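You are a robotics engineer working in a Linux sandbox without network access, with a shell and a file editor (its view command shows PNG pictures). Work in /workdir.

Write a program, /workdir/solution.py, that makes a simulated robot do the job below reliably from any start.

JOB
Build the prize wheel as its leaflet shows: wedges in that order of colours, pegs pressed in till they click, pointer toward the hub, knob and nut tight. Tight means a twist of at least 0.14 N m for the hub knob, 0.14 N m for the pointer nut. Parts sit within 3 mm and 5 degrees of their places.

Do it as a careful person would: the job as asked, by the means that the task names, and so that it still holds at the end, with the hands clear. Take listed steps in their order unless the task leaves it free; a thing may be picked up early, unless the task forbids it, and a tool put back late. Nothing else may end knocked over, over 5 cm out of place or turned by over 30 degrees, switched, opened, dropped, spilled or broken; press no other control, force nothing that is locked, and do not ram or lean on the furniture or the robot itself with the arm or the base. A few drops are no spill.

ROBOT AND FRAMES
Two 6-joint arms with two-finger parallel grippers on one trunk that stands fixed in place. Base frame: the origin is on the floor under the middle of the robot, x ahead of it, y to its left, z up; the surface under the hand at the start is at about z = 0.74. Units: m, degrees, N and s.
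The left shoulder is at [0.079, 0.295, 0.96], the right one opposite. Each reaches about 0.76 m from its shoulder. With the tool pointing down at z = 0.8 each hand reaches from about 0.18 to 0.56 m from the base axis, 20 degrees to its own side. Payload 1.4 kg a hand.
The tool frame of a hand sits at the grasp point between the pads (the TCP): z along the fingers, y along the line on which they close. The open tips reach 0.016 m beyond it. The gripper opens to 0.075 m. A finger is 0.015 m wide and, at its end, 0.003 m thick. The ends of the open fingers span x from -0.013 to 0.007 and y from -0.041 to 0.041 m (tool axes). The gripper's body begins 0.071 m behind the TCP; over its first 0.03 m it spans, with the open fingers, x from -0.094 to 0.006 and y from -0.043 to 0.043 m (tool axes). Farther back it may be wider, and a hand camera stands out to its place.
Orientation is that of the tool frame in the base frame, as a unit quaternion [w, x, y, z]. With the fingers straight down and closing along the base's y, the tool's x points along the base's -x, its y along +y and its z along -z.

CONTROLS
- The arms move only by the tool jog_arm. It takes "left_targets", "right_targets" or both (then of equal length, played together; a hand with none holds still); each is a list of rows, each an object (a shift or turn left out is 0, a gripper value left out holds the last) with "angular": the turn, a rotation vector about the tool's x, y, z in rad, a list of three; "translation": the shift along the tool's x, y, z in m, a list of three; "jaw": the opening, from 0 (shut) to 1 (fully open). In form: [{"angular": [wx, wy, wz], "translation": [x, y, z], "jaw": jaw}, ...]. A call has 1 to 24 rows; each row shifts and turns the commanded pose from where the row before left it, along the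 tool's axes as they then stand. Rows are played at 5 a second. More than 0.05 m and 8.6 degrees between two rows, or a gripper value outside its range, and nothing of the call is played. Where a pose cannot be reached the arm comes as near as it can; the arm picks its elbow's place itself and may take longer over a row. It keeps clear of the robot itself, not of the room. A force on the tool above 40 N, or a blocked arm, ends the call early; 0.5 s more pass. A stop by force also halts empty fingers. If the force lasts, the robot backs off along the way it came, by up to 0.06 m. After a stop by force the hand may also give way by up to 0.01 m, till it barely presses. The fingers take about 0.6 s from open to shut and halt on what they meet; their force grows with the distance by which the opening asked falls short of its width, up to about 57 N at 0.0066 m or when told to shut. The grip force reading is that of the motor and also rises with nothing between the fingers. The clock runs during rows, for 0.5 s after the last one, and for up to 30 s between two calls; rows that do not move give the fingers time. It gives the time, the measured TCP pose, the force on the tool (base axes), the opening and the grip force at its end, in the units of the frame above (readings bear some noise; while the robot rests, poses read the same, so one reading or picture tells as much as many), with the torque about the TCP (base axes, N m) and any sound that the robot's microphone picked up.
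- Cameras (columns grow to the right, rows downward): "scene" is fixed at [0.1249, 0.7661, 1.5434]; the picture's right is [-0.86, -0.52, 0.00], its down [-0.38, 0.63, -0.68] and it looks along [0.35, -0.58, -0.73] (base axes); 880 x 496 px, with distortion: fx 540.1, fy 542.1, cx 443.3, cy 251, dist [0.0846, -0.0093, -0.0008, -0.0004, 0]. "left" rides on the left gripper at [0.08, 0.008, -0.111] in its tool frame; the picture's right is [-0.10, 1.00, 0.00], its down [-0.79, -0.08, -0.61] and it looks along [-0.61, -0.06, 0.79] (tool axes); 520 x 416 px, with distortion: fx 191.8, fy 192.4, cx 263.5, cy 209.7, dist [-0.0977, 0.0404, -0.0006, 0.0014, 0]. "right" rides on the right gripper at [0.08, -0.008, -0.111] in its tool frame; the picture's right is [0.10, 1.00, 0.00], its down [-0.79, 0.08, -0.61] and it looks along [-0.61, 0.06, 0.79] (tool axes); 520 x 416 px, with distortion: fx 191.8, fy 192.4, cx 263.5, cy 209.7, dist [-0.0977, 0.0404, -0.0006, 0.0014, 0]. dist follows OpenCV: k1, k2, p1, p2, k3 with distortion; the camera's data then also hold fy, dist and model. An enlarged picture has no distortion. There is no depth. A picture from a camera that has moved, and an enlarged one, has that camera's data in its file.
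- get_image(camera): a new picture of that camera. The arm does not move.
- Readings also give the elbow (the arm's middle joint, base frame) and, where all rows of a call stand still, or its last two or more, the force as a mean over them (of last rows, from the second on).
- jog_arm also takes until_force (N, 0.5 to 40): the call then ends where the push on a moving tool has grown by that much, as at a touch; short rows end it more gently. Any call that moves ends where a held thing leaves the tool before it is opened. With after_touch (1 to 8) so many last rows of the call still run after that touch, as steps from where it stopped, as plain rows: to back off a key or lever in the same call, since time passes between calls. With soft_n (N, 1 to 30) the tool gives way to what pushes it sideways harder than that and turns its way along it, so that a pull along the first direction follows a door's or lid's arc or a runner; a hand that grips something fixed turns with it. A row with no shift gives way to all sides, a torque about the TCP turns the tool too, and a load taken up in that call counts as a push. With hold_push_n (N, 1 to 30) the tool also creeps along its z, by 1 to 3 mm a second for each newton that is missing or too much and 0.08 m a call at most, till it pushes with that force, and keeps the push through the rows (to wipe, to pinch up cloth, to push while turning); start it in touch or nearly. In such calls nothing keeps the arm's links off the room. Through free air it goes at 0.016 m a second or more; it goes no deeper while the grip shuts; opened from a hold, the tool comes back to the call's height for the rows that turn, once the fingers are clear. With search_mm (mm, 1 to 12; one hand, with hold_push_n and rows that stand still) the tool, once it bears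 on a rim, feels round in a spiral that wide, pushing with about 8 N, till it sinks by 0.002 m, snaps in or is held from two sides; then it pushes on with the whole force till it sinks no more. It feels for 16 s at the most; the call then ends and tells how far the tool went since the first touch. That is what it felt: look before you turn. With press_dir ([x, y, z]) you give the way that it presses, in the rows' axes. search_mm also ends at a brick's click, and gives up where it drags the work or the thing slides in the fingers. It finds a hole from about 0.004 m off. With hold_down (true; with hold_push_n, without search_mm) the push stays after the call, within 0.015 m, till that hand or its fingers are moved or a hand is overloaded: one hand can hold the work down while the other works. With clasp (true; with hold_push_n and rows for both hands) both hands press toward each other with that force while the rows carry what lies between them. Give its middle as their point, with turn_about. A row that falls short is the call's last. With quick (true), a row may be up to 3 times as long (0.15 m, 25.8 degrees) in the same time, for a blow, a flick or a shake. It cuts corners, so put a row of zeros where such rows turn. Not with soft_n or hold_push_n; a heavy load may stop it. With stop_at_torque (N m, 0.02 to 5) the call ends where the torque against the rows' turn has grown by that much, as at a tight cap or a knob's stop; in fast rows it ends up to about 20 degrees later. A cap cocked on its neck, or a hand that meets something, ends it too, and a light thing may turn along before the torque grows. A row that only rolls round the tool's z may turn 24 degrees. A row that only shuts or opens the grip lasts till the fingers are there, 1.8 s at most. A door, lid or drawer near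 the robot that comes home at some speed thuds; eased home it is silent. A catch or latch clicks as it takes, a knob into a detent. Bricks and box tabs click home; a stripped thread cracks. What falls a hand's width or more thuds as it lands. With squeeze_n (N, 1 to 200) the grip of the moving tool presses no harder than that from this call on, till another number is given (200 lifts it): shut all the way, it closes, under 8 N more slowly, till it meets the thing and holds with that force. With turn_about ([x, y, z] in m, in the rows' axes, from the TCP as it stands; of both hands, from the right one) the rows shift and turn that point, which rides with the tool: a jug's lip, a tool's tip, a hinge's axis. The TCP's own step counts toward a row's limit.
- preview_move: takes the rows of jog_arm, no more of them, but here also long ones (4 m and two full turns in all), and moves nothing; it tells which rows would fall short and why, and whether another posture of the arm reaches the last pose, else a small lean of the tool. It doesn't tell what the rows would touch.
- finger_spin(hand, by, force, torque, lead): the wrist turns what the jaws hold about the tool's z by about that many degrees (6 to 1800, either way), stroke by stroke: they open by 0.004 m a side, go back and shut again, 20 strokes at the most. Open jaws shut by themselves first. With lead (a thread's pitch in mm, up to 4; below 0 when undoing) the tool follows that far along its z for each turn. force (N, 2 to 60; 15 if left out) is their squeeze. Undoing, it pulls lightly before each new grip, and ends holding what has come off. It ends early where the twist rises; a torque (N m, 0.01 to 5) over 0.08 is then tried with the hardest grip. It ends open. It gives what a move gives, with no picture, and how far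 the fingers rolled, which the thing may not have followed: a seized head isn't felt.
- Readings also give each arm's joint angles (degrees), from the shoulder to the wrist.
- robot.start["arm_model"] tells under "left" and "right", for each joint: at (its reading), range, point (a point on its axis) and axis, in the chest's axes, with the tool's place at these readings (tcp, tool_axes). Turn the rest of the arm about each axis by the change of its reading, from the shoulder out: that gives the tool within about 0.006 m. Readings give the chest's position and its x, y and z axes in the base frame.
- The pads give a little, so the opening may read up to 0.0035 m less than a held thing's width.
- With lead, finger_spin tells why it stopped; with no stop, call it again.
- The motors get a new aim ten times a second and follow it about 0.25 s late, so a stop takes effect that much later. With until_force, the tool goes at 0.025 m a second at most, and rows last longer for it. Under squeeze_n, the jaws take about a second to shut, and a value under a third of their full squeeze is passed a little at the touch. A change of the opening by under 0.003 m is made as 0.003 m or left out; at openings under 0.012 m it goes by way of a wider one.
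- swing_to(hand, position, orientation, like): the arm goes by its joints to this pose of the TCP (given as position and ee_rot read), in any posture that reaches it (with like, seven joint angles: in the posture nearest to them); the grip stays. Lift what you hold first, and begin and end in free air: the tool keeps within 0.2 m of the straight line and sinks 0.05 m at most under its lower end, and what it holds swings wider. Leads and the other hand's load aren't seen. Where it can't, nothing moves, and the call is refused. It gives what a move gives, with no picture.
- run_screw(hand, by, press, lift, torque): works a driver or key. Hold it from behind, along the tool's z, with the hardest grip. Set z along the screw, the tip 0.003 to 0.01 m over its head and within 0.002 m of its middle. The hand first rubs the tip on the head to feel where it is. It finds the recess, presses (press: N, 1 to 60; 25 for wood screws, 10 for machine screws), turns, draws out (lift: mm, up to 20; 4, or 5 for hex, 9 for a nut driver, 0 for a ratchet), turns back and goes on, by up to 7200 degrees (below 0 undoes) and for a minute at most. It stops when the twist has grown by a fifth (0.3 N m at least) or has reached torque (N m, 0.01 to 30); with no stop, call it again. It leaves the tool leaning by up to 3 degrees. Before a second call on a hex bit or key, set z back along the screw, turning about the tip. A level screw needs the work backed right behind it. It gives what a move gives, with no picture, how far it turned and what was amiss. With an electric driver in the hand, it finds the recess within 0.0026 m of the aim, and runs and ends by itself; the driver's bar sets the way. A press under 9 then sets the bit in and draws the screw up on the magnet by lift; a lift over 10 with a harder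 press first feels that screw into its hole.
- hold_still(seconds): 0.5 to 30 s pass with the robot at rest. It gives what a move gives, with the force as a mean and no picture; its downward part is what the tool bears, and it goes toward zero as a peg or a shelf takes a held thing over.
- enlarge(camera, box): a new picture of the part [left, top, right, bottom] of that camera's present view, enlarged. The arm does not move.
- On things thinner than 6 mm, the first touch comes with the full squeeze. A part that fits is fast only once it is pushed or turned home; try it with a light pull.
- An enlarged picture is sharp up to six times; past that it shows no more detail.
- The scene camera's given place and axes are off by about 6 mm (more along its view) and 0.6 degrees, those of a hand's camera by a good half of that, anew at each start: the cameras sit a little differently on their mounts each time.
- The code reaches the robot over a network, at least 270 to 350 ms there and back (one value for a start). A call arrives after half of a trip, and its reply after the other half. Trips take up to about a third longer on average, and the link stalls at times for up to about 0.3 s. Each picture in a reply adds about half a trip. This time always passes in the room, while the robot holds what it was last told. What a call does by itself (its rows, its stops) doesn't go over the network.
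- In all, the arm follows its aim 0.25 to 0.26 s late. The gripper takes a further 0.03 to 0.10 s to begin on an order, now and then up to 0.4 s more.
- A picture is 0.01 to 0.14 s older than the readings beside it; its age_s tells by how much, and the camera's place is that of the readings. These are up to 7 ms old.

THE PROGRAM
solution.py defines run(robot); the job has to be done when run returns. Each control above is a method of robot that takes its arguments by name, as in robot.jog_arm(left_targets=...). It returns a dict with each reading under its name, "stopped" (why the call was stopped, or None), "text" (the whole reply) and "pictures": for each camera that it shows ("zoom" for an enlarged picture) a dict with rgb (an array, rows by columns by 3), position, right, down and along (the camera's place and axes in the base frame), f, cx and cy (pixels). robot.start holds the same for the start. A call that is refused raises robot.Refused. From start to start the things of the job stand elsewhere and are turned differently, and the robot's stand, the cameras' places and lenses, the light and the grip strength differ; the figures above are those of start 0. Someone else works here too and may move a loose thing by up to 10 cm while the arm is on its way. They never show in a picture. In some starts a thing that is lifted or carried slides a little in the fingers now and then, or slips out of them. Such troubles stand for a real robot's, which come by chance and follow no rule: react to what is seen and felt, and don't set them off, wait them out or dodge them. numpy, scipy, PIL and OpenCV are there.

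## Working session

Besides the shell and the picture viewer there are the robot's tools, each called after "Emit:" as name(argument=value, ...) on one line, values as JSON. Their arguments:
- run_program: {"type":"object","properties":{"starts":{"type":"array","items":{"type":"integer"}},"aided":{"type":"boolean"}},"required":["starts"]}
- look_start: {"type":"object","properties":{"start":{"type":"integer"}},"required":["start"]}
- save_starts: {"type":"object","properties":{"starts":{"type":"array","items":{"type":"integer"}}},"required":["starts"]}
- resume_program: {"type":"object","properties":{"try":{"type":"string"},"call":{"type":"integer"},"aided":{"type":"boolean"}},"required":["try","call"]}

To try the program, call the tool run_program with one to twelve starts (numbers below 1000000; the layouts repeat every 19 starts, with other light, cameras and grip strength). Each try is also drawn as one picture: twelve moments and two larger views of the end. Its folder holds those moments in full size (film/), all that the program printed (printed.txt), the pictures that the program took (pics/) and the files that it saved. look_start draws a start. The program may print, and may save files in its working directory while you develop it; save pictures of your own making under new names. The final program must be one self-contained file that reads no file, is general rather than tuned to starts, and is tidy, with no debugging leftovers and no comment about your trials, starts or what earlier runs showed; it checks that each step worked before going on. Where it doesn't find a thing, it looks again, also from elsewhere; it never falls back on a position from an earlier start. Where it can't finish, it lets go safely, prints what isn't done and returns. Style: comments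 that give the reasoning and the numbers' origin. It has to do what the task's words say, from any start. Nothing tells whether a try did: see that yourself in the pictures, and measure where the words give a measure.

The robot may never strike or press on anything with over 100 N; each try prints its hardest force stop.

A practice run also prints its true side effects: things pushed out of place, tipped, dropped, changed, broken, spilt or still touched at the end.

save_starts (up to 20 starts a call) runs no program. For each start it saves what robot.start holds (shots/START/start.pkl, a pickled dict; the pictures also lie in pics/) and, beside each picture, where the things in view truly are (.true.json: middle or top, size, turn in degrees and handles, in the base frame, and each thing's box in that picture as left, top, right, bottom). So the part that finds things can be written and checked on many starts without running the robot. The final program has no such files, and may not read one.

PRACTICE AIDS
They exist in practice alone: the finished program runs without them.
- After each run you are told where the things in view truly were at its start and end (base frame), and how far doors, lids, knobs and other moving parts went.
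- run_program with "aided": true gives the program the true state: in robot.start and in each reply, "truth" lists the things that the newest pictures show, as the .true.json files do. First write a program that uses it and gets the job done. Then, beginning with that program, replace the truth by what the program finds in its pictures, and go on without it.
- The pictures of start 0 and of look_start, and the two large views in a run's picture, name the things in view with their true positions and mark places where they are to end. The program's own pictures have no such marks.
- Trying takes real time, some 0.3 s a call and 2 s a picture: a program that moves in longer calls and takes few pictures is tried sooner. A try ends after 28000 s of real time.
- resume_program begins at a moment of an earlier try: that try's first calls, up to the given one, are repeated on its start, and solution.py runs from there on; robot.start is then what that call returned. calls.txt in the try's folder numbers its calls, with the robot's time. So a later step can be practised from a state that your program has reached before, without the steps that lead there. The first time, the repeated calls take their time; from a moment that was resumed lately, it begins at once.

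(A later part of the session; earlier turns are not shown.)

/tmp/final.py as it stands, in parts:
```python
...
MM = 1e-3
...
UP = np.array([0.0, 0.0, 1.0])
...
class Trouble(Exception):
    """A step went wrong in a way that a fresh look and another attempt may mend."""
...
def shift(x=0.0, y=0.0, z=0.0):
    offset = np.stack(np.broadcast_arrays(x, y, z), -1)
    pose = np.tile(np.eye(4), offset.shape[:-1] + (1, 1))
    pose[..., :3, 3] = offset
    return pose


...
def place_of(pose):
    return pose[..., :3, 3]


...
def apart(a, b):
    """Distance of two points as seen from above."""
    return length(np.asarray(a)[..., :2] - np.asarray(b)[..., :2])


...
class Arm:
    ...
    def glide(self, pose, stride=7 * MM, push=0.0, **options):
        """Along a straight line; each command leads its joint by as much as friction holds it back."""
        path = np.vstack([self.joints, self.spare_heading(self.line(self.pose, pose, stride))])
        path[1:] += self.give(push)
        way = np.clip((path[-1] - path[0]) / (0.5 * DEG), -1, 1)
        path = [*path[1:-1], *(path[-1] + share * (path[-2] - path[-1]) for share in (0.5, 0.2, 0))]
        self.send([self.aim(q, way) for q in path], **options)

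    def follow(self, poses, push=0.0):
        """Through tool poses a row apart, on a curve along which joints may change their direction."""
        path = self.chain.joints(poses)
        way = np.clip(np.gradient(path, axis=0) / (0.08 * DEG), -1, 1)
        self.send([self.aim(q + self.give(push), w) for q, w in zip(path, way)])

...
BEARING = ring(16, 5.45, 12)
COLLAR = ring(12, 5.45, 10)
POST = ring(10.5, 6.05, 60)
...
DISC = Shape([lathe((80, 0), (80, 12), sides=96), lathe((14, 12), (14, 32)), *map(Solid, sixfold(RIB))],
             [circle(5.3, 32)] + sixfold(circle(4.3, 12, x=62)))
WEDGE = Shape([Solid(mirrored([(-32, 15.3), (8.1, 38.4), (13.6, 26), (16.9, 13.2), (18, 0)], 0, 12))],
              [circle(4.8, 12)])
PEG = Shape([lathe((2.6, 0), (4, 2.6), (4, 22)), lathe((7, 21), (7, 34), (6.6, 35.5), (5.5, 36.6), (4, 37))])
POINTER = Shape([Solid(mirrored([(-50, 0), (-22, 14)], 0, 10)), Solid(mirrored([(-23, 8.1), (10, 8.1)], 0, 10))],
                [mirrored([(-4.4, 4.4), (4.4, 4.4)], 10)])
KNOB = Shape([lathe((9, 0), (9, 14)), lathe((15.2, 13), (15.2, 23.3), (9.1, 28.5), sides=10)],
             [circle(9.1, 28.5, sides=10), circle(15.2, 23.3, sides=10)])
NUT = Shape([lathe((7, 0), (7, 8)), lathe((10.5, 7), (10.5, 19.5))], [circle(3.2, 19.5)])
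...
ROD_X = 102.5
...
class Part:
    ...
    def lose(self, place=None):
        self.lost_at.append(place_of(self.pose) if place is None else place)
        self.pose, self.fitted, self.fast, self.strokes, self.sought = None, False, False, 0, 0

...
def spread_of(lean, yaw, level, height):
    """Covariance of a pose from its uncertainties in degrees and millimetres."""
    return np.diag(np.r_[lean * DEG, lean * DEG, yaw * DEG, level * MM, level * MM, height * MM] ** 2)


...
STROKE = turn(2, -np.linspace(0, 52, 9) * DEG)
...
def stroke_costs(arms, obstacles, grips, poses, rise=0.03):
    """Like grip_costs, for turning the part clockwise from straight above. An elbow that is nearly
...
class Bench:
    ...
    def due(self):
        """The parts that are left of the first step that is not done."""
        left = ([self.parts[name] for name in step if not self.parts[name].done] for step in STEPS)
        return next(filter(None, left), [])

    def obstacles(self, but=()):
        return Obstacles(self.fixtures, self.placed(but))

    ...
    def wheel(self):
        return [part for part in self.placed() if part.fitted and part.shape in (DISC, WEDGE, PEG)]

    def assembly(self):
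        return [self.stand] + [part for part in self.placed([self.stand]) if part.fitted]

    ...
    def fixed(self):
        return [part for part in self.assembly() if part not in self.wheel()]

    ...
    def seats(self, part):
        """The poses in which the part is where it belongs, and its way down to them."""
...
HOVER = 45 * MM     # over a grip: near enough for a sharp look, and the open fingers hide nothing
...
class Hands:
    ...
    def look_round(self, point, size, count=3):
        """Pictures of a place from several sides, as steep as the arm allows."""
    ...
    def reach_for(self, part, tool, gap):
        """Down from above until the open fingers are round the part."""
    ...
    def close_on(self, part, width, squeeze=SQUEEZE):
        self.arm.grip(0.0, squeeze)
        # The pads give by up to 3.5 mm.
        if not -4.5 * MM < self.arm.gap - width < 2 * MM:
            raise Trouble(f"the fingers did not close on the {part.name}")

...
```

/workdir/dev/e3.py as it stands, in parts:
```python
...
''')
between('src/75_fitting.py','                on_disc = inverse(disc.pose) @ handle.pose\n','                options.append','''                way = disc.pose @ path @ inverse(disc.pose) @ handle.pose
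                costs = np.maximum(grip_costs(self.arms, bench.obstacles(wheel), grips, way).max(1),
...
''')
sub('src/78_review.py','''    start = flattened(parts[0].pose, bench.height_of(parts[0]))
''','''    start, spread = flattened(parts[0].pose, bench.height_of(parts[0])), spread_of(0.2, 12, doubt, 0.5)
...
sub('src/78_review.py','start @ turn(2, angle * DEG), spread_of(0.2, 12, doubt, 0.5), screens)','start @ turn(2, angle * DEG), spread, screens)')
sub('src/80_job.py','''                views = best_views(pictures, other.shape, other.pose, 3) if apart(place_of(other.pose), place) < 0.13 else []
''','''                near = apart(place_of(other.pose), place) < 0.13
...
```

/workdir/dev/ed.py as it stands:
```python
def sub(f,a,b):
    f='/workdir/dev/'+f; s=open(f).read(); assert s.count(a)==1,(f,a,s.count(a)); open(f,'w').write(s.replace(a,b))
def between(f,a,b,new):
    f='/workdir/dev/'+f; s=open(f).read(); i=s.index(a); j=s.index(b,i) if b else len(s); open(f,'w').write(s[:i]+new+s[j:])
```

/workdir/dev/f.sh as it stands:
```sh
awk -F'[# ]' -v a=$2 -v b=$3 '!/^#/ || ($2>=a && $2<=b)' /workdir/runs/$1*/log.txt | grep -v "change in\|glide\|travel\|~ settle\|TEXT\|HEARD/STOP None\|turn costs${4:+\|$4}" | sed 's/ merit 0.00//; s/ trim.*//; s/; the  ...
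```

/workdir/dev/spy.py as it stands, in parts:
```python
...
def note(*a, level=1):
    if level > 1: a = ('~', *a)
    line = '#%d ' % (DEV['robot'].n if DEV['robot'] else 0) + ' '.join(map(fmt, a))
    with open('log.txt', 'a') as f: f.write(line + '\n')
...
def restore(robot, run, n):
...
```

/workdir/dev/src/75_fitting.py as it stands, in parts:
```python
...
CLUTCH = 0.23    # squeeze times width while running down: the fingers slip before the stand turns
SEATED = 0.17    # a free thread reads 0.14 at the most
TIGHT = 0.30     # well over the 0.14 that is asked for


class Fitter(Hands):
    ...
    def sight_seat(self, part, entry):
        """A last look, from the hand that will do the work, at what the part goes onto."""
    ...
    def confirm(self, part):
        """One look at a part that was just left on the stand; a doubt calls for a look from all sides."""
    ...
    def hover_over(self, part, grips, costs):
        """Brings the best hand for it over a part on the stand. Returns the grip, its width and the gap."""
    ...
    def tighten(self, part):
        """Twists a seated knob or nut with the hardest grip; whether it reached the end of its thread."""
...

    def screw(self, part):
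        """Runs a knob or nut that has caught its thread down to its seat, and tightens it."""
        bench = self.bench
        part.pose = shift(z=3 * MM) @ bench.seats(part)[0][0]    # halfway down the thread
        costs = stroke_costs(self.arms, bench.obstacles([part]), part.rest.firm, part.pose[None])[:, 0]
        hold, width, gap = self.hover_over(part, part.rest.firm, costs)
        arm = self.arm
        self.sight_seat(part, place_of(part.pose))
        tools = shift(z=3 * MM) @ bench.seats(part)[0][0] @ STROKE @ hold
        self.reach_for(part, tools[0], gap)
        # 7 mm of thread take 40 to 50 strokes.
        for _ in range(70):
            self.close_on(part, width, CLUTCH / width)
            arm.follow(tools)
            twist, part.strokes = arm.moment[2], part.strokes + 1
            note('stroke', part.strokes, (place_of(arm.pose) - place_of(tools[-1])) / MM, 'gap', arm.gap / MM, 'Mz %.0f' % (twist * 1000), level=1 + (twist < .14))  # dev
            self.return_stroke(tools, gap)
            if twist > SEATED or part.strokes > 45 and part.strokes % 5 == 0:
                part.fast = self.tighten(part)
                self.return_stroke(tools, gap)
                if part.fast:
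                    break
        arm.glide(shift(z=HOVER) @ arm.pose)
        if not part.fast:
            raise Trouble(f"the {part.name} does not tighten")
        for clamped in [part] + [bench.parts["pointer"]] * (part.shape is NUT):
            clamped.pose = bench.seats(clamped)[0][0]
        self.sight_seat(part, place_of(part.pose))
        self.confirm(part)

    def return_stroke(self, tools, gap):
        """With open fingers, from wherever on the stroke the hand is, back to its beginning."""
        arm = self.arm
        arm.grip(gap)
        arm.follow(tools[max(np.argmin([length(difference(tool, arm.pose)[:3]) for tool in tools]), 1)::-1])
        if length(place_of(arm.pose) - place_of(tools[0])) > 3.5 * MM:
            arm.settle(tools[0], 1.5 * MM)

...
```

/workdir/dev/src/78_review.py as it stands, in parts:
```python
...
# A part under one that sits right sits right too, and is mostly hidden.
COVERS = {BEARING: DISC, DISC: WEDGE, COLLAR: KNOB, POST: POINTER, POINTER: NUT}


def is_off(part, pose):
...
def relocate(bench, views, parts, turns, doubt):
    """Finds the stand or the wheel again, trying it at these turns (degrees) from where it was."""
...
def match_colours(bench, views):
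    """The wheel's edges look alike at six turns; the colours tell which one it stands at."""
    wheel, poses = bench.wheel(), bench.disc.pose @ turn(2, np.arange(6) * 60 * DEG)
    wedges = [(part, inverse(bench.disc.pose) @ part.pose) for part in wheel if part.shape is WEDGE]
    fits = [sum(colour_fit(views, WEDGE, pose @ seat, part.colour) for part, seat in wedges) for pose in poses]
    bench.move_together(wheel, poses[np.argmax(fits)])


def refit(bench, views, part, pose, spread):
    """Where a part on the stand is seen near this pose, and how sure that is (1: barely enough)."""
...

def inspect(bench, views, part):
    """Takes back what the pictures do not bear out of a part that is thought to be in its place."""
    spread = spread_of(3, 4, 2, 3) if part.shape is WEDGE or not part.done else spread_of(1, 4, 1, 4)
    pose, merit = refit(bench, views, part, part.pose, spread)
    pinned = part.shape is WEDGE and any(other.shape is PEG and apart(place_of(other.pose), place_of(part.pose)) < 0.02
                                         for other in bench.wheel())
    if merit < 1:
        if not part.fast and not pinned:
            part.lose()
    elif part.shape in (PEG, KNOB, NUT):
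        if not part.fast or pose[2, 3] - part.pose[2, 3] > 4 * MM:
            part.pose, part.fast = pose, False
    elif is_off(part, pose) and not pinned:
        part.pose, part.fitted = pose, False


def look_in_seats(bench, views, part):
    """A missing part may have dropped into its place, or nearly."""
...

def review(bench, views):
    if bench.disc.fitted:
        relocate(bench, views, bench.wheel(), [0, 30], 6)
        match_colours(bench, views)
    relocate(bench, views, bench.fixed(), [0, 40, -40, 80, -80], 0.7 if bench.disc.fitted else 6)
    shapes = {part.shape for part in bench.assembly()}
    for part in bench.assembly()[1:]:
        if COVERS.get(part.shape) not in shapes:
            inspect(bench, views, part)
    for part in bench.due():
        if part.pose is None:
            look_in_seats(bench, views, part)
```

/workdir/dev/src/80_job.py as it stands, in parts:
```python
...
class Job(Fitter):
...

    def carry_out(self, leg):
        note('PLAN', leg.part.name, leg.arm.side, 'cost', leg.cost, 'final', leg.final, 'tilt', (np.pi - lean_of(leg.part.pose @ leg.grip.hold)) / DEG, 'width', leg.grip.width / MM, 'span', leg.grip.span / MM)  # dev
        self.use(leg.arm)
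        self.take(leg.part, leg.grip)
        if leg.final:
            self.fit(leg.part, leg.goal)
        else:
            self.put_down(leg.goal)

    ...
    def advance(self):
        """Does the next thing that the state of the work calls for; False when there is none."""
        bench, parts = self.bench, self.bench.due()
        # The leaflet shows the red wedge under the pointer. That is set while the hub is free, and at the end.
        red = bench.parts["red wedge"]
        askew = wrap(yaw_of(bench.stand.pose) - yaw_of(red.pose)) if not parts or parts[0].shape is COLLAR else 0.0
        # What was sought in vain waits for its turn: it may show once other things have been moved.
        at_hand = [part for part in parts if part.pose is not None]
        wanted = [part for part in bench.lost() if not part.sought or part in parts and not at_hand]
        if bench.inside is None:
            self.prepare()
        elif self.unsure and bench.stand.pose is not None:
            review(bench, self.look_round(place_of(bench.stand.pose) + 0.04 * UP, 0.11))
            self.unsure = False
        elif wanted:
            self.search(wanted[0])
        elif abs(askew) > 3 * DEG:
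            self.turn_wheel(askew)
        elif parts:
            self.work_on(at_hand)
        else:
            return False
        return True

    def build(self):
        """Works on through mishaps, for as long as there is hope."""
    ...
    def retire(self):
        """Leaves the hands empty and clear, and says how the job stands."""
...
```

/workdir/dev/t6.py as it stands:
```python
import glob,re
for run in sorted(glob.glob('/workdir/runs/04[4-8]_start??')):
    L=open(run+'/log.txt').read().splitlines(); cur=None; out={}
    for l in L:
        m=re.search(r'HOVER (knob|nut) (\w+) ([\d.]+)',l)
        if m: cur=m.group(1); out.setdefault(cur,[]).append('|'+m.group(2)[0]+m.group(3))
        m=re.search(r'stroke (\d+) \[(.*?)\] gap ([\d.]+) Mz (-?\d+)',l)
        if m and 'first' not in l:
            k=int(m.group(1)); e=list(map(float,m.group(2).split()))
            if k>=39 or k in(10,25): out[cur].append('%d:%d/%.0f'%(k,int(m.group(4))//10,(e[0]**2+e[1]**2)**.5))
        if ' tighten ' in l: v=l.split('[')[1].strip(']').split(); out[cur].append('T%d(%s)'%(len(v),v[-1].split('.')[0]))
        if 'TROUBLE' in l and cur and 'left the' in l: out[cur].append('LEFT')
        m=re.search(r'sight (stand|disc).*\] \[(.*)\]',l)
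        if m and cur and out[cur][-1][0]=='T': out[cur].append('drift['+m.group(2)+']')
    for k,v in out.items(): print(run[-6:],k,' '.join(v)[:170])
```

```bash
cd /workdir; python3 dev/t6.py; ls runs | tail -32; df -h /workdir | tail -1; cat dev/final.py
```

```text
tart21 knob |r1.45 10:9/1 25:8/1 39:10/3 40:6/1 41:22/2 T11(51) drift[0.5 0.5 0.2]
tart21 nut |r0.12 10:5/2 25:6/2 39:6/3 40:8/3 41:11/3 42:13/3 43:10/6 44:11/5 45:15/4 46:11/5 47:8/5 48:15/5 49:6/6 50:7/5 T12(38) drift[-3.5 -2.0 0.3]
tart23 knob |l0.69 10:3/3 25:2/1 39:8/4 40:4/3 41:21/1 T16(43) drift[-0.2 -0.1 0.1]
tart23 nut |r2.60 10:12/2 25:7/3 39:5/4 40:3/3 41:13/3 42:15/3 43:9/3 44:10/3 45:11/3 46:14/3 47:15/3 48:12/3 49:15/4 50:15/3 T9(37) drift[3.4 0.2 -0.4]
tart25 knob |r0.03 10:4/2 25:6/2 39:2/2 40:6/2 41:14/2 42:17/2 43:24/3 T8(41) drift[2.8 2.8 -0.2]
tart25 nut |r0.04 10:5/1 25:7/2 39:9/2 40:7/2 41:6/3 42:14/3 43:17/2 44:15/3 45:13/4 46:8/3 47:15/2 48:14/2 49:10/5 50:11/3 T17(37) drift[-1.5 -1.3 0.2]
tart26 knob |r1.23 10:9/1 25:11/1 39:8/0 40:8/1 41:18/1 T20(39) drift[0.3 1.5 0.2]
tart26 nut |r0.03 10:10/2 25:9/0 39:11/2 40:6/3 41:10/2 42:16/2 43:10/2 44:18/2 T20(38) drift[-3.0 -1.0 -0.0]
tart27 knob |r0.77 10:11/2 25:7/1 39:7/0 40:7/0 41:16/2 42:22/3 T11(43) drift[-0.6 -0.7 0.0]
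tart27 nut |r0.24 10:7/2 25:0/1 39:9/1 40:8/1 41:6/1 42:7/1 43:11/4 44:6/5 45:8/4 46:10/4 47:11/1 48:9/3 49:5/2 50:6/3 T18(37) drift[0.1 -1.9 0.2]
tart47 knob |r0.50 10:7/4 25:10/2 39:8/3 40:8/2 41:18/2 T20(52) drift[1.4 2.1 0.2]
tart47 nut |r0.09 10:2/2 25:6/1 39:10/1 40:7/1 41:7/1 42:9/2 43:17/2 44:10/4 45:13/1 46:6/3 47:8/2 48:3/4 49:5/4 50:8/3 T15(39) drift[0.0 -1.2 0.4]
tart49 knob |r0.03 10:8/1 25:8/1 39:10/1 40:9/1 41:15/2 42:18/1 T16(43) drift[0.0 1.5 0.0]
tart49 nut |r0.03 10:9/3 25:5/3 39:12/4 40:6/3 41:13/4 42:14/7 43:12/5 LEFT |r0.17 10:16/2 25:13/1 T8(40) drift[0.5 -1.6 0.3]
tart33 knob |l0.24 10:8/2 25:5/1 39:10/2 40:4/1 41:17/2 42:18/1 T16(55) drift[-0.4 0.9 0.1] |l0.39
tart33 nut |l1.76 10:8/1 25:5/2 39:4/1 40:5/1 41:6/1 42:13/2 43:17/2 44:8/2 45:12/3 46:11/3 47:6/3 48:4/2 49:11/2 50:7/2 T12(37) drift[-0.3 -2.2 -0.1] |l1.78
tart19 knob |l0.03 10:7/1 25:11/3 39:9/3 40:10/3 41:21/3 T19(30) drift[2.7 0.4 0.4]
tart19 nut |l1.09 10:4/0 25:4/1 39:9/1 40:10/1 41:10/2 42:12/2 43:12/2 44:8/2 45:16/1 46:4/2 47:11/2 48:10/2 49:2/2 50:5/2 T16(39) drift[-1.5 -2.2 -0.2]
tart35 knob |l0.44 10:8/3 25:7/5 39:10/6 40:4/6 41:16/6 42:19/7 T10(58) drift[5.9 -2.5 -0.1]
tart35 nut |r0.49 10:0/1 25:7/1 39:9/2 40:10/2 41:14/2 42:14/2 LEFT |r0.42 43:11/2 44:16/2 45:20/2 T15(32) drift[-1.2 0.4 0.5]
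tart36 knob |r0.79 10:11/1 25:13/2 39:7/2 40:10/3 41:27/1 T21(66) drift[0.3 0.8 0.1]
tart36 nut |r0.05 10:9/2 25:7/2 39:7/3 40:9/3 41:7/2 42:13/4 LEFT |r0.21 43:15/2 44:20/1 T9(30) drift[-0.9 -0.2 0.4]
tart37 knob |r0.99 10:4/2 25:5/1 39:7/1 40:3/1 41:17/1 42:24/1 T7(87) drift[-0.2 0.2 0.3]
tart37 nut |r0.09 10:5/0 25:6/1 39:7/2 40:6/1 41:8/2 42:10/3 43:17/2 44:13/5 LEFT |r0.24 45:7/1 46:14/1 47:12/1 48:12/2 49:11/1 50:14/1 T21(35) drift[-0.3 -0.6 0.1]
tart22 knob |r0.65 10:9/1 25:9/2 39:9/2 40:8/2 41:29/2 T9(32) drift[-1.4 0.0 0.2]
tart22 nut |r0.10 10:7/1 25:10/2 39:10/2 40:7/2 41:12/2 42:11/2 LEFT |r0.37 43:18/3 T9(32) drift[0.5 -0.3 0.4]
tart38 knob |l0.05 10:3/1 25:9/1 39:7/2 40:6/3 41:16/3 42:16/3 43:18/3 T16(58) drift[3.3 -0.1 -0.1]
tart38 nut |l2.31 10:4/2 25:9/1 39:3/2 40:6/3 41:16/2 42:11/3 43:8/3 44:0/3 45:4/9 LEFT
tart39 knob |r0.52 10:5/1 25:8/1 39:9/1 40:13/1 41:19/1 T14(30) drift[1.7 2.1 0.4]
tart39 nut |r0.03 10:8/1 25:9/2 39:7/2 40:2/2 41:10/2 42:11/3 43:13/2 44:17/3 45:17/3 46:15/2 47:14/3 48:18/5 T14(42) drift[-1.5 -1.5 0.4]
tart40 knob |r0.80 10:5/1 25:9/1 39:8/1 40:4/2 41:23/0 T15(50) drift[0.5 -0.7 0.4]
tart40 nut |r0.03 10:8/2 25:9/1 39:10/2 40:4/1 41:9/2 42:20/1 T33(30) drift[-1.2 0.1 0.2]
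tart43 knob |r1.35 10:9/1 25:7/3 39:7/1 40:5/1 41:11/1 42:16/2 43:18/1 T8(34) drift[-0.0 0.6 0.1]
tart43 nut |r0.51 10:7/1 25:8/1 39:6/1 40:6/1 41:10/1 42:8/1 43:10/4 44:9/4 45:2/5 46:5/4 LEFT |r0.49 47:10/0 48:12/1 49:8/0 50:17/1 T13(32) drift[-0.8 0.3 0.4]
044_start23
045_start25
045_start26
045_start27
045_start29
045_start47
045_start49
046_start111
046_start112
046_start113
046_start114
046_start31
046_start32
046_start33
046_start34
047_start115
047_start116
047_start117
047_start118
047_start19
047_start35
047_start36
047_start37
048_start120
048_start123
048_start22
048_start38
048_start39
048_start40
048_start42
048_start43
049_start38
/dev/vda        252G  7.3G   74G   9% /
"""builds the final file (no dev lines) and lints it"""
import glob,ast,sys,collections,builtins
src='\n\n\n'.join(open(f).read().rstrip('\n') for f in sorted(glob.glob('/workdir/dev/src/*.py')))+'\n'
src=''.join(l for l in src.splitlines(True) if not l.rstrip().endswith('# dev'))
tree=ast.parse(src); open(sys.argv[1] if len(sys.argv)>1 else '/workdir/solution.py','w').write(src)
loads=collections.Counter(n.id for n in ast.walk(tree) if isinstance(n,ast.Name) and isinstance(n.ctx,ast.Load))
attrs=collections.Counter(n.attr for n in ast.walk(tree) if isinstance(n,ast.Attribute) and isinstance(n.ctx,ast.Load))
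stores={n.id for n in ast.walk(tree) if isinstance(n,ast.Name) and isinstance(n.ctx,ast.Store)}|{n.name for n in ast.walk(tree) if isinstance(n,(ast.FunctionDef,ast.ClassDef))}|{n.arg for n in ast.walk(tree) if isinstance(n,ast.arg)}|{n.name for n in ast.walk(tree) if isinstance(n,ast.ExceptHandler)}
for n in ast.walk(tree):
    if isinstance(n,(ast.Import,ast.ImportFrom)):
        for a in n.names:
            k=(a.asname or a.name).split('.')[0]; stores.add(k)
            if not loads[k]: print('unused import',k)
print('undefined',[k for k in loads if k not in stores and not hasattr(builtins,k)])
for n in tree.body:
    if isinstance(n,ast.Assign):
        for t in ast.walk(n):
            if isinstance(t,ast.Name) and isinstance(t.ctx,ast.Store) and not loads[t.id]: print('unused global',t.id)
for n in ast.walk(tree):
    if isinstance(n,(ast.FunctionDef,ast.ClassDef)) and not loads[n.name] and not attrs[n.name] and not n.name.startswith('__'): print('unused def',n.name)
    if isinstance(n,ast.Attribute) and isinstance(n.ctx,ast.Store) and not attrs[n.attr]: print('unused attr',n.attr,n.lineno)
    if isinstance(n,ast.FunctionDef):
        L={m.id for m in ast.walk(n) if isinstance(m,ast.Name) and isinstance(m.ctx,ast.Load)}
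        for k in {m.id for m in ast.walk(n) if isinstance(m,ast.Name) and isinstance(m.ctx,ast.Store)}|{m.arg for m in ast.walk(n) if isinstance(m,ast.arg)}:
            if k not in L and k not in('_','self'): print('unused local',n.name,k)
print(len(src.splitlines()),'lines; long:',[(i+1,len(l)) for i,l in enumerate(src.splitlines()) if len(l)>120])
```

```bash
cd /workdir/dev; cp -r src src_1145; cat ed.py; cat > p1.py <<'EOF'
exec(open('ed.py').read())
sub('src/75_fitting.py','''TIGHT = 0.30     # well over the 0.14 that is asked for
''','''TIGHT = 0.30     # well over the 0.14 that is asked for
RUN_DOWN = 40    # strokes that leave less than half a turn of the 7 mm of thread
''')
between('src/75_fitting.py','    def screw(self, part):','    def return_stroke(','''    def screw(self, part):
        """Runs a knob or nut that has caught its thread some way down; at its seat, tightens it."""
        bench = self.bench
        part.pose = shift(z=3 * MM) @ bench.seats(part)[0][0]    # halfway down the thread
        costs = stroke_costs(self.arms, bench.obstacles([part]), part.rest.firm, part.pose[None])[:, 0]
        hold, width, gap = self.hover_over(part, part.rest.firm, costs)
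        arm = self.arm
        self.sight_seat(part, place_of(part.pose))
        tools = shift(z=3 * MM) @ bench.seats(part)[0][0] @ STROKE @ hold
        self.reach_for(part, tools[0], gap)
        # The stand creeps under the strokes, so they are made in spells with a new look before each.
        may_be_down = part.strokes > 0
        for _ in range(RUN_DOWN // 2):
            if may_be_down:
                part.fast = self.tighten(part)
                self.return_stroke(tools, gap)
                if part.fast:
                    break
            self.close_on(part, width, CLUTCH / width)
            part.strokes += 1
            arm.follow(tools)
            # The slim nut slips in the fingers at a twist that hardly shows; near the end, each stroke is checked.
            may_be_down = arm.moment[2] > SEATED or part.strokes >= RUN_DOWN
            note('stroke', part.strokes, (place_of(arm.pose) - place_of(tools[-1])) / MM, 'gap', arm.gap / MM, 'Mz %.0f' % (arm.moment[2] * 1000), level=1 + (not may_be_down))  # dev
            self.return_stroke(tools, gap)
        arm.glide(shift(z=HOVER) @ arm.pose)
        if part.fast:
            for clamped in [part] + [bench.parts["pointer"]] * (part.shape is NUT):
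                clamped.pose = bench.seats(clamped)[0][0]
            self.sight_seat(part, place_of(part.pose))
            self.confirm(part)
        elif part.strokes > RUN_DOWN + 10:
            raise Trouble(f"the {part.name} does not tighten")

''')
sub('src/78_review.py','''COVERS = {BEARING: DISC, DISC: WEDGE, COLLAR: KNOB, POST: POINTER, POINTER: NUT}
''','''COVERS = {BEARING: DISC, DISC: WEDGE, COLLAR: KNOB, POST: POINTER, POINTER: NUT}
ON_ROD = (POST, POINTER, NUT)
''')
between('src/78_review.py','def inspect(','    elif part.shape in (PEG, KNOB, NUT):\n        if not part.fast or','''def inspect(bench, views, part):
    """Takes back what the pictures do not bear out of a part that is thought to be in its place."""
    spread = spread_of(3, 4, 2, 3) if part.shape is WEDGE or not part.done else spread_of(1, 4, 1, 4)
    pose, merit = refit(bench, views, part, part.pose, spread)
    pinned = part.shape is WEDGE and any(other.shape is PEG and apart(place_of(other.pose), place_of(part.pose)) < 0.02
                                         for other in bench.wheel())
    if merit < 1:
        if not part.fast and not pinned and part.strokes < 7:    # a full turn of thread holds
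            part.lose()
''')
between('src/78_review.py','def review(bench, views):',None,'''def review(bench, views, on_rod):
    """Checks the parts round the axle, or those on the rod, in pictures that were aimed at them."""
    if on_rod:    # the pictures' own error is taken out first
        relocate(bench, views, bench.fixed(), [0], 1.5)
    else:
        if bench.disc.fitted:
            relocate(bench, views, bench.wheel(), [0, 30], 6)
            match_colours(bench, views)
        relocate(bench, views, bench.fixed(), [0, 40, -40, 80, -80], 0.7 if bench.disc.fitted else 6)
    shapes = {part.shape for part in bench.assembly()}
    for part in bench.assembly()[1:]:
        if (part.shape in ON_ROD) == on_rod and COVERS.get(part.shape) not in shapes:
            inspect(bench, views, part)
    for part in bench.due():
        if (part.shape in ON_ROD) == on_rod and part.pose is None:
            look_in_seats(bench, views, part)
''')
sub('src/80_job.py','''            review(bench, self.look_round(place_of(bench.stand.pose) + 0.04 * UP, 0.11))
            self.unsure = False
''','''            self.look_over()
''')
sub('src/80_job.py','''    def carry_out(self, leg):
''','''    def look_over(self):
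        """Looks at the assembly from several sides, and corrects what is believed of it."""
        bench = self.bench
        review(bench, self.look_round(place_of(bench.stand.pose) + 0.04 * UP, 0.11), False)
        if any(part.shape in ON_ROD for part in bench.assembly() + bench.due()):
            review(bench, self.look_round(place_of(bench.stand.pose @ shift(ROD_X * MM, 0, 0.07)), 0.07), True)
        self.unsure = False

    def carry_out(self, leg):
''')
EOF
python3 p1.py; diff -r src_1145 src | grep -c '^[<>]'
cat > x2.py <<'EOF'
def main(robot):
    job = restore(robot, '048_start38', 1129); self = job; bench = job.bench; part = bench.parts['nut']
    job.look_over()
    part.pose = shift(z=3 * MM) @ bench.seats(part)[0][0]
    costs = stroke_costs(self.arms, bench.obstacles([part]), part.rest.firm, part.pose[None])[:, 0]
    hold, width, gap = self.hover_over(part, part.rest.firm, costs)
    arm = self.arm
    self.sight_seat(part, place_of(part.pose))
    tools = shift(z=3 * MM) @ bench.seats(part)[0][0] @ STROKE @ hold
    self.reach_for(part, tools[0], gap)
    for k in range(1, 21):
        self.close_on(part, width, CLUTCH / width); arm.follow(tools); self.return_stroke(tools, gap)
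        if k > 3: self.tighten(part); self.return_stroke(tools, gap)
    part.strokes = 20; arm.glide(shift(z=HOVER) @ arm.pose)
    job.build(); job.retire()
EOF
cd ..; python3 dev/build.py dev/spy.py dev/x2.py; python3 dev/final.py /tmp/f.py
```

```text
def sub(f,a,b):
    f='/workdir/dev/'+f; s=open(f).read(); assert s.count(a)==1,(f,a,s.count(a)); open(f,'w').write(s.replace(a,b))
def between(f,a,b,new):
    f='/workdir/dev/'+f; s=open(f).read(); i=s.index(a); j=s.index(b,i) if b else len(s); open(f,'w').write(s[:i]+new+s[j:])
65
undefined []
unused local colour_fit count
2498 lines; long: []
```

Emit:
resume_program(try="048_start38", call=1129, aided=true)

```text
start 38: the program ran to its end; ended at 3512 s after 458 calls; force stops 0; side effects: none; picture: runs/050_start38/film.png
truly, at the start (base frame, m): wheel stand middle [0.615, 0.122, 0.79], turned -89.0 degrees; thrust bearing middle [0.506, 0.328, 0.746], turned -123.0 degrees; wheel disc middle [0.657, 0.386, 0.756], turned -152.0 degrees; prize wedge middle [0.662, -0.039, 0.746], turned -179.0 degrees; prize wedge middle [0.52, -0.148, 0.746], turned -115.0 degrees; prize wedge middle [0.452, 0.054, 0.746], turned -35.0 degrees; prize wedge middle [0.432, -0.082, 0.746], turned -177.0 degrees; prize wedge middle [0.641, -0.137, 0.746], turned 179.0 degrees; prize wedge middle [0.565, -0.049, 0.746], turned -171.0 degrees; hub collar middle [0.456, 0.169, 0.745], turned -123.0 degrees; pointer post middle [0.409, 0.138, 0.77], turned 172.0 degrees; pointer middle [0.471, 0.41, 0.745], turned 97.0 degrees; wheel peg middle [0.369, 0.309, 0.747], turned 176.0 degrees; wheel peg middle [0.45, 0.299, 0.747], turned 175.0 degrees; wheel peg middle [0.41, 0.507, 0.747], turned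 173.0 degrees; wheel peg middle [0.481, 0.553, 0.747], turned 124.0 degrees
truly, at the end (base frame, m): wheel stand middle [0.421, 0.1, 0.79], turned -86.0 degrees; wheel disc middle [0.42, 0.126, 0.789], turned -27.0 degrees; prize wedge middle [0.423, 0.072, 0.791], turned -87.0 degrees; prize wedge middle [0.469, 0.102, 0.791], turned -27.0 degrees; prize wedge middle [0.466, 0.156, 0.791], turned 33.0 degrees; prize wedge middle [0.417, 0.181, 0.791], turned 93.0 degrees; prize wedge middle [0.371, 0.151, 0.791], turned 153.0 degrees; prize wedge middle [0.374, 0.096, 0.791], turned -147.0 degrees; hub collar middle [0.42, 0.126, 0.81], turned -150.0 degrees; pointer post middle [0.426, 0.023, 0.791], turned 117.0 degrees; pointer middle [0.425, 0.044, 0.826], turned -88.0 degrees; wheel peg middle [0.365, 0.154, 0.795], turned 61.0 degrees; wheel peg middle [0.475, 0.098, 0.795], turned 62.0 degrees; wheel peg middle [0.424, 0.064, 0.795], turned -9.0 degrees; wheel peg middle [0.368, 0.092, 0.795], turned -37.0 degrees; wheel peg middle [0.472, 0.16, 0.795], turned -20.0 degrees
The prize wheel is built.
```

```bash
cd /workdir; W=170 bash dev/f.sh 050_start38 0 9999 "~ stroke\|settle\|CHECK"; ls runs/050_start38; tail -5 runs/050_start38/printed.txt; head -3 runs/050_start38/calls.txt
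```

```text
#1130 ~ T stand(424,105,50 y-86 t0) disc(422,131,49 y-26 t0) wedge(425,77,51 y-86 t0) wedge(470,107,51 y-26 t0) wedge(467,162,51 y34 t0) wedge(418,186,51 y94 t0) wedge(37
#1138 relocate disc 0.69 [0.0 -0.0 -0.2] [0.1 0.4 -0.1]
#1138 relocate stand 0.56 [0.1 -0.0 -0.1] [0.3 -0.5 0.1]
#1138 inspect red wedge 0.87 0.69 [-0.5 -0.1 -0.2] [-0.3 0.5 -0.1]
#1138 inspect yellow wedge 0.93 0.77 [-0.0 -0.0 0.0] [-0.7 0.6 -0.0]
#1138 inspect blue wedge 0.90 0.70 [-0.2 -0.1 0.0] [-0.4 0.6 -0.1]
#1138 inspect orange wedge 0.85 0.75 [-0.3 -0.1 -0.2] [-0.4 0.1 -0.1]
#1138 inspect green wedge 0.74 0.67 [0.1 0.7 0.0] [-0.7 0.5 0.6]
#1138 inspect purple wedge 0.86 0.78 [-0.2 0.1 0.1] [-0.4 0.5 -0.2]
#1138 inspect peg 1 0.94 0.69 [-0.2 0.0 -0.7] [-0.6 0.3 1.2]
#1138 inspect peg 2 0.91 0.71 [0.0 0.0 -1.0] [-0.5 0.5 1.1]
#1138 inspect peg 3 0.87 0.53 [-0.1 -0.0 -0.4] [-0.5 0.4 0.8]
#1138 inspect peg 4 0.97 0.79 [0.0 -0.1 0.9] [-0.4 0.4 1.2]
#1138 inspect peg 5 0.93 0.63 [-0.0 0.1 -0.5] [-0.7 0.5 1.1]
#1138 inspect peg 6 0.94 0.80 [0.0 -0.1 1.4] [-0.5 0.5 1.1]
#1138 inspect knob 0.71 0.60 [0.3 0.3 0.6] [0.2 -0.0 -0.4]
#1147 relocate stand 0.39 [-0.4 0.0 3.6] [-5.2 -0.4 -1.1]
#1147 inspect nut 0.63 0.59 [-0.2 -0.2 2.9] [-0.4 0.1 -0.2]
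#1147 HOVER nut left 2.38
#1150 sight stand q 0.49 [0.7 -0.4 -3.2] [4.7 0.5 1.2]
#1153 reach nut [-1.4 1.2 -1.6]
#1155 ~ gap 21.00 of 21.00
#1159 ~ gap 21.30 of 21.00
#1163 ~ gap 21.30 of 21.00
#1167 ~ gap 20.80 of 21.00
#1178 tighten [-2.0 1.0 5.0 6.0 5.0 6.0 5.0]
#1182 ~ gap 20.80 of 21.00
#1193 tighten [2.0 7.0 6.0 7.0 4.0 5.0 6.0]
#1198 ~ gap 20.80 of 21.00
#1211 tighten [0.0 6.0 5.0 1.0 9.0 4.0 10.0]
#1216 ~ gap 21.30 of 21.00
#1227 tighten [4.0 5.0 6.0 6.0 6.0 4.0 9.0]
#1232 ~ gap 21.00 of 21.00
#1243 tighten [-3.0 2.0 5.0 5.0 5.0 4.0 5.0]
#1248 ~ gap 21.00 of 21.00
#1259 tighten [3.0 8.0 6.0 7.0 6.0 4.0 9.0]
#1264 T wedge(372,153,51 y154 t0)
#1264 ~ gap 21.30 of 21.00
#1268 T peg(366,156,55 y0 t0)
#1275 tighten [-4.0 10.0 4.0 2.0 6.0 3.0 5.0]
#1276 T peg(371,94,55 y0 t0)
#1280 ~ gap 21.30 of 21.00
#1291 tighten [4.0 5.0 4.0 3.0 1.0 4.0 0.0]
#1296 T peg(426,67,55 y0 t0)
#1296 ~ gap 21.30 of 21.00
#1310 tighten [5.0 7.0 10.0 3.0 9.0 4.0 2.0]
#1314 ~ gap 21.00 of 21.00
#1318 T wedge(425,74,51 y-86 t0) wedge(417,183,51 y94 t0) wedge(376,98,51 y-146 t0) post(429,26,51 y0 t0)
#1325 tighten [5.0 9.0 4.0 4.0 6.0 1.0 6.0]
#1329 ~ gap 20.80 of 21.00
#1333 T stand(423,102,50 y-86 t0) peg(473,163,55 y0 t0)
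#1340 tighten [0.0 6.0 5.0 4.0 5.0 7.0 8.0]
#1344 ~ gap 20.80 of 21.00
#1355 tighten [0.0 3.0 9.0 7.0 6.0 5.0 5.0]
#1359 T disc(421,128,49 y-26 t0) peg(477,101,55 y0 t0)
#1359 ~ gap 20.80 of 21.00
#1363 T collar(421,128,70 y0 t0)
#1370 tighten [2.0 6.0 7.0 7.0 8.0 5.0 -1.0]
#1374 T wedge(467,159,51 y34 t0) pointer(428,46,84 y-86 t10)
#1374 ~ gap 21.00 of 21.00
#1385 tighten [2.0 7.0 5.0 6.0 8.0 4.0 4.0]
#1391 T wedge(470,104,51 y-26 t0)
#1391 ~ gap 21.30 of 21.00
#1402 tighten [3.0 8.0 5.0 8.0 4.0 6.0 7.0]
#1406 ~ gap 21.00 of 21.00
#1417 tighten [6.0 4.0 5.0 5.0 9.0 5.0 3.0]
#1421 ~ gap 21.30 of 21.00
#1432 tighten [0.0 2.0 5.0 0.0 3.0 5.0 -1.0]
#1436 HOVER nut left 2.39
#1440 sight stand q 0.53 [-0.3 0.4 -0.5] [-1.6 -4.0 -0.3]
#1445 reach nut [0.1 -0.3 1.7]
#1453 tighten [7.0 8.0 6.0 6.0 4.0 4.0 0.0]
#1457 ~ gap 21.00 of 21.00
#1458 T pointer(425,46,84 y-87 t9)
#1461 T post(426,25,51 y0 t0)
#1461 ~ gap 21.30 of 21.00
#1465 ~ gap 21.00 of 21.00
#1466 T pointer(425,45,85 y-87 t7)
#1469 T peg(368,93,55 y0 t0)
#1469 ~ gap 21.00 of 21.00
#1473 ~ gap 21.00 of 21.00
#1477 ~ gap 21.30 of 21.00
#1481 ~ gap 21.00 of 21.00
#1485 ~ gap 21.00 of 21.00
#1486 T pointer(425,45,85 y-87 t5)
#1489 ~ gap 21.30 of 21.00
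#1493 ~ gap 21.00 of 21.00
#1497 ~ gap 20.80 of 21.00
#1501 ~ gap 21.00 of 21.00
#1502 T pointer(425,45,85 y-88 t3)
#1505 ~ gap 21.30 of 21.00
#1509 ~ gap 21.00 of 21.00
#1513 ~ gap 21.00 of 21.00
#1517 T peg(423,65,55 y0 t0) peg(472,160,55 y0 t0)
#1517 ~ gap 21.30 of 21.00
#1518 T pointer(425,44,86 y-88 t1)
#1521 ~ gap 21.00 of 21.00
#1525 T peg(475,98,55 y0 t0)
#1525 ~ gap 20.80 of 21.00
#1529 ~ gap 21.00 of 21.00
#1533 ~ gap 21.30 of 21.00
#1534 stroke 40 [1.3 0.1 -0.8] gap 21.00 Mz 100
#1537 HOVER nut left 2.44
#1540 sight stand q 0.51 [0.4 -0.1 0.0] [-0.2 -1.5 -0.1]
#1543 reach nut [-0.1 -0.0 2.8]
#1561 tighten [11.0 11.0 14.0 20.0 26.0 28.0 22.0 30.0 26.0 21.0 24.0 29.0 30.0 36.0 26.0 34.0]
#1562 T wedge(466,156,51 y33 t0)
#1566 sight stand q 0.54 [-0.5 0.1 -0.1] [-0.4 -0.6 0.1]
#1567 spot nut q 0.70 merit 0.66 [0.2 -0.9 -1.4] [0.2 -0.3 0.7]
#1576 relocate disc 0.70 [-0.0 -0.0 -0.3] [0.7 0.9 0.0]
#1576 relocate stand 0.59 [0.0 -0.0 0.1] [0.0 -0.5 0.1]
#1576 inspect red wedge 0.89 0.70 [-0.4 -0.1 -0.2] [0.1 0.5 -0.3]
#1576 inspect yellow wedge 0.93 0.79 [-0.1 -0.0 -0.0] [-0.3 0.5 -0.1]
#1576 inspect blue wedge 0.90 0.71 [-0.4 0.0 -0.1] [-0.2 0.5 -0.1]
#1576 inspect orange wedge 0.85 0.75 [-0.4 -0.1 -0.3] [-0.2 0.1 0.0]
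#1576 inspect green wedge 0.73 0.65 [0.2 0.8 -0.0] [-0.4 0.5 0.7]
#1576 inspect purple wedge 0.85 0.78 [-0.2 0.1 0.0] [-0.1 0.6 -0.3]
#1576 inspect peg 1 0.95 0.72 [-0.0 0.0 0.0] [-0.4 0.3 1.0]
#1576 inspect peg 2 0.93 0.73 [-0.1 -0.1 -1.3] [-0.3 0.4 0.8]
#1576 inspect peg 3 0.95 0.66 [-0.1 -0.0 -0.8] [-0.4 0.5 0.9]
#1576 inspect peg 4 0.97 0.80 [0.1 0.0 0.6] [-0.2 0.4 0.9]
#1576 inspect peg 5 0.94 0.64 [0.0 0.1 -0.5] [-0.4 0.5 1.1]
#1576 inspect peg 6 0.94 0.80 [0.0 -0.1 0.8] [-0.2 0.5 0.9]
#1576 inspect knob 0.72 0.60 [0.3 0.2 0.7] [0.1 -0.1 -0.4]
#1585 relocate stand 0.59 [-0.2 -0.0 -1.1] [1.7 -0.3 -1.0]
#1585 inspect nut 0.67 0.58 [-0.1 -0.5 2.7] [-0.2 0.5 0.5]
#1587 RESULT []
#1587 VERDICT stand 26/50/0; disc 0/49/0; wedge 54/51/0y-1 55/51/0y-1 55/51/0y-1 55/51/0y-1 55/51/0y-1 55/51/0y-1; collar 0/70/0; post 103/51/0; pointer 82/86/0y-2; peg 6
#1587 END real 1015.49
calls.txt
ck
film
film.png
fits
log.txt
pics
printed.txt
solution.py
The prize wheel is built.
1 3.4 s jog_arm
2 5.6 s jog_arm
3 6.0 s get_image
```

```bash
cd /workdir; grep -H VERDICT runs/0{4[0-9],50}_start??/log.txt | sed 's/.*runs.//; s/.log.txt.*VERDICT//; s/ [0-9]*\/51\/0y/ /g; s/; peg.*//' | cut -c1-170
```

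```text
042_start20 stand 26/50/0; bearing 1/27/0; disc 0/49/0; wedge 27 27 27 27 27 27; collar 127/5/0; post 153/30/0; pointer 217/5/0y-77
042_start24 stand 26/50/0; bearing 0/27/0; disc 0/49/0; wedge 0 0 0 0 0 0; collar 0/70/0; post 102/51/0; pointer 82/86/0y-1
043_start28 stand 25/50/0; bearing 1/27/0; disc 0/49/0; wedge -8 -8 -8 -8 -8 -8; collar 185/5/0; post 265/30/0; pointer 228/5/0y-7
043_start30 stand 26/50/0; bearing 0/27/0; disc 0/49/0; wedge 13 17 12 12 12 12; collar 143/5/0; post 258/30/0; pointer 525/5/0y164
044_start21 stand 26/50/0; bearing 0/27/0; disc 0/49/0; wedge 0 0 0 0 0 0; collar 0/70/0; post 103/51/0; pointer 82/86/0y0
044_start23 stand 26/50/0; bearing 0/27/0; disc 0/49/0; wedge 0 0 0 0 0 0; collar 1/70/0; post 103/51/0; pointer 82/86/0y-1
045_start25 stand 26/50/0; bearing 1/27/0; disc 0/49/0; wedge -1 -1 -1 -1 -1 -1; collar 0/70/0; post 103/51/0; pointer 82/86/0y-1
045_start26 stand 26/50/0; bearing 0/27/0; disc 0/49/0; wedge 0 0 0 0 0 0; collar 0/70/0; post 104/51/0; pointer 82/86/0y-1
045_start27 stand 26/50/0; bearing 1/27/0; disc 0/49/0; wedge 0 0 0 0 0 0; collar 0/70/0; post 103/51/0; pointer 82/86/0y0
045_start29 stand 277/50/0; bearing 197/6/0; disc 0/16/0; wedge 505/6/0y0 608/6/0y-10 622/6/0y-7 332/6/0y13 599/6/0y9 497/6/0y19; collar 508/5/0; post 119/30/0; pointer 2
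045_start47 stand 26/50/0; bearing 0/27/0; disc 0/49/0; wedge -1 0 0 0 0 0; collar 0/70/0; post 102/51/0; pointer 82/86/0y0
045_start49 stand 26/50/0; bearing 1/27/0; disc 0/49/0; wedge 0 0 0 1 0 0; collar 0/70/0; post 102/51/0; pointer 82/86/0y-1
046_start31 stand 26/50/0; bearing 1/27/0; disc 0/49/0; wedge 0 0 0 0 0 0; collar 174/12/90; post 356/30/0; pointer 452/5/0y64
046_start31 stand 26/50/0; bearing 1/27/0; disc 0/49/0; wedge 0 0 0 0 0 0; collar 174/12/90; post 356/30/0; pointer 452/5/0y64
046_start32 stand 26/50/0; bearing 0/27/0; disc 0/49/0; wedge -8 -8 -8 -8 -8 -8; collar 214/5/0; post 235/30/0; pointer 141/5/0y71
046_start32 stand 26/50/0; bearing 0/27/0; disc 0/49/0; wedge -8 -8 -8 -8 -8 -8; collar 214/5/0; post 235/30/0; pointer 141/5/0y71
046_start33 stand 26/50/0; bearing 1/27/0; disc 0/49/0; wedge 1 1 1 1 1 1; collar 1/70/0; post 102/51/0; pointer 82/86/0y-1
046_start33 stand 26/50/0; bearing 0/27/0; disc 0/49/0; wedge 1 1 1 1 1 1; collar 1/70/0; post 103/51/0; pointer 82/86/0y-1
046_start34 stand 26/50/0; bearing 1/27/0; disc 0/49/0; wedge -14 -14 -14 -14 -14 -14; collar 196/5/0; post 172/30/0; pointer 305/5/0y67
046_start34 stand 26/50/0; bearing 1/27/0; disc 0/49/0; wedge -14 -14 -14 -14 -14 -14; collar 196/5/0; post 172/30/0; pointer 305/5/0y67
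047_start19 stand 27/50/0; bearing 0/27/0; disc 0/49/0; wedge 0 0 0 0 0 0; collar 0/70/0; post 103/51/0; pointer 83/86/0y0
047_start35 stand 26/50/0; bearing 0/27/0; disc 0/49/0; wedge 0 0 0 0 0 0; collar 0/70/0; post 102/51/0; pointer 82/86/0y-2
047_start36 stand 25/50/0; bearing 0/27/0; disc 0/49/0; wedge 1 1 1 0 1 1; collar 1/70/0; post 101/51/0; pointer 81/86/0y-1
047_start37 stand 26/50/0; bearing 0/27/0; disc 0/49/0; wedge 0 0 0 0 0 0; collar 0/70/0; post 102/51/0; pointer 82/86/0y-1
048_start22 stand 26/50/0; bearing 1/27/0; disc 0/49/0; wedge 0 0 0 0 0 0; collar 1/70/0; post 102/51/0; pointer 82/86/0y-1
048_start38 stand 26/50/0; bearing 0/27/0; disc 0/49/0; wedge -1 -1 -1 -1 -1 -1; collar 1/70/0; post 102/51/0; pointer 82/86/0y-4
048_start39 stand 26/50/0; bearing 1/27/0; disc 0/49/0; wedge -1 -1 -1 -1 -1 -1; collar 0/70/0; post 102/51/0; pointer 82/86/0y-1
048_start40 stand 26/50/0; bearing 1/27/0; disc 0/49/0; wedge 0 0 0 0 0 0; collar 0/70/0; post 103/51/0; pointer 83/86/0y-1
048_start42 stand 26/50/0; bearing 0/27/0; disc 0/49/0; wedge -16 771/-734/0y19 -16 234/6/0y25 -16 -16; collar 347/5/0; post 293/30/0; pointer 235/5/0y154
048_start43 stand 26/50/0; bearing 0/27/0; disc 0/49/0; wedge 0 0 -1 0 0 0; collar 0/70/0; post 102/51/0; pointer 82/86/0y0
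049_start38 stand 26/50/0; bearing 1/27/0; disc 0/49/0; wedge 0 0 0 0 0 0; collar 1/70/0; post 103/51/0; pointer 83/86/0y-1
050_start38 stand 26/50/0; disc 0/49/0; wedge -1 -1 -1 -1 -1 -1; collar 0/70/0; post 103/51/0; pointer 82/86/0y-2
```

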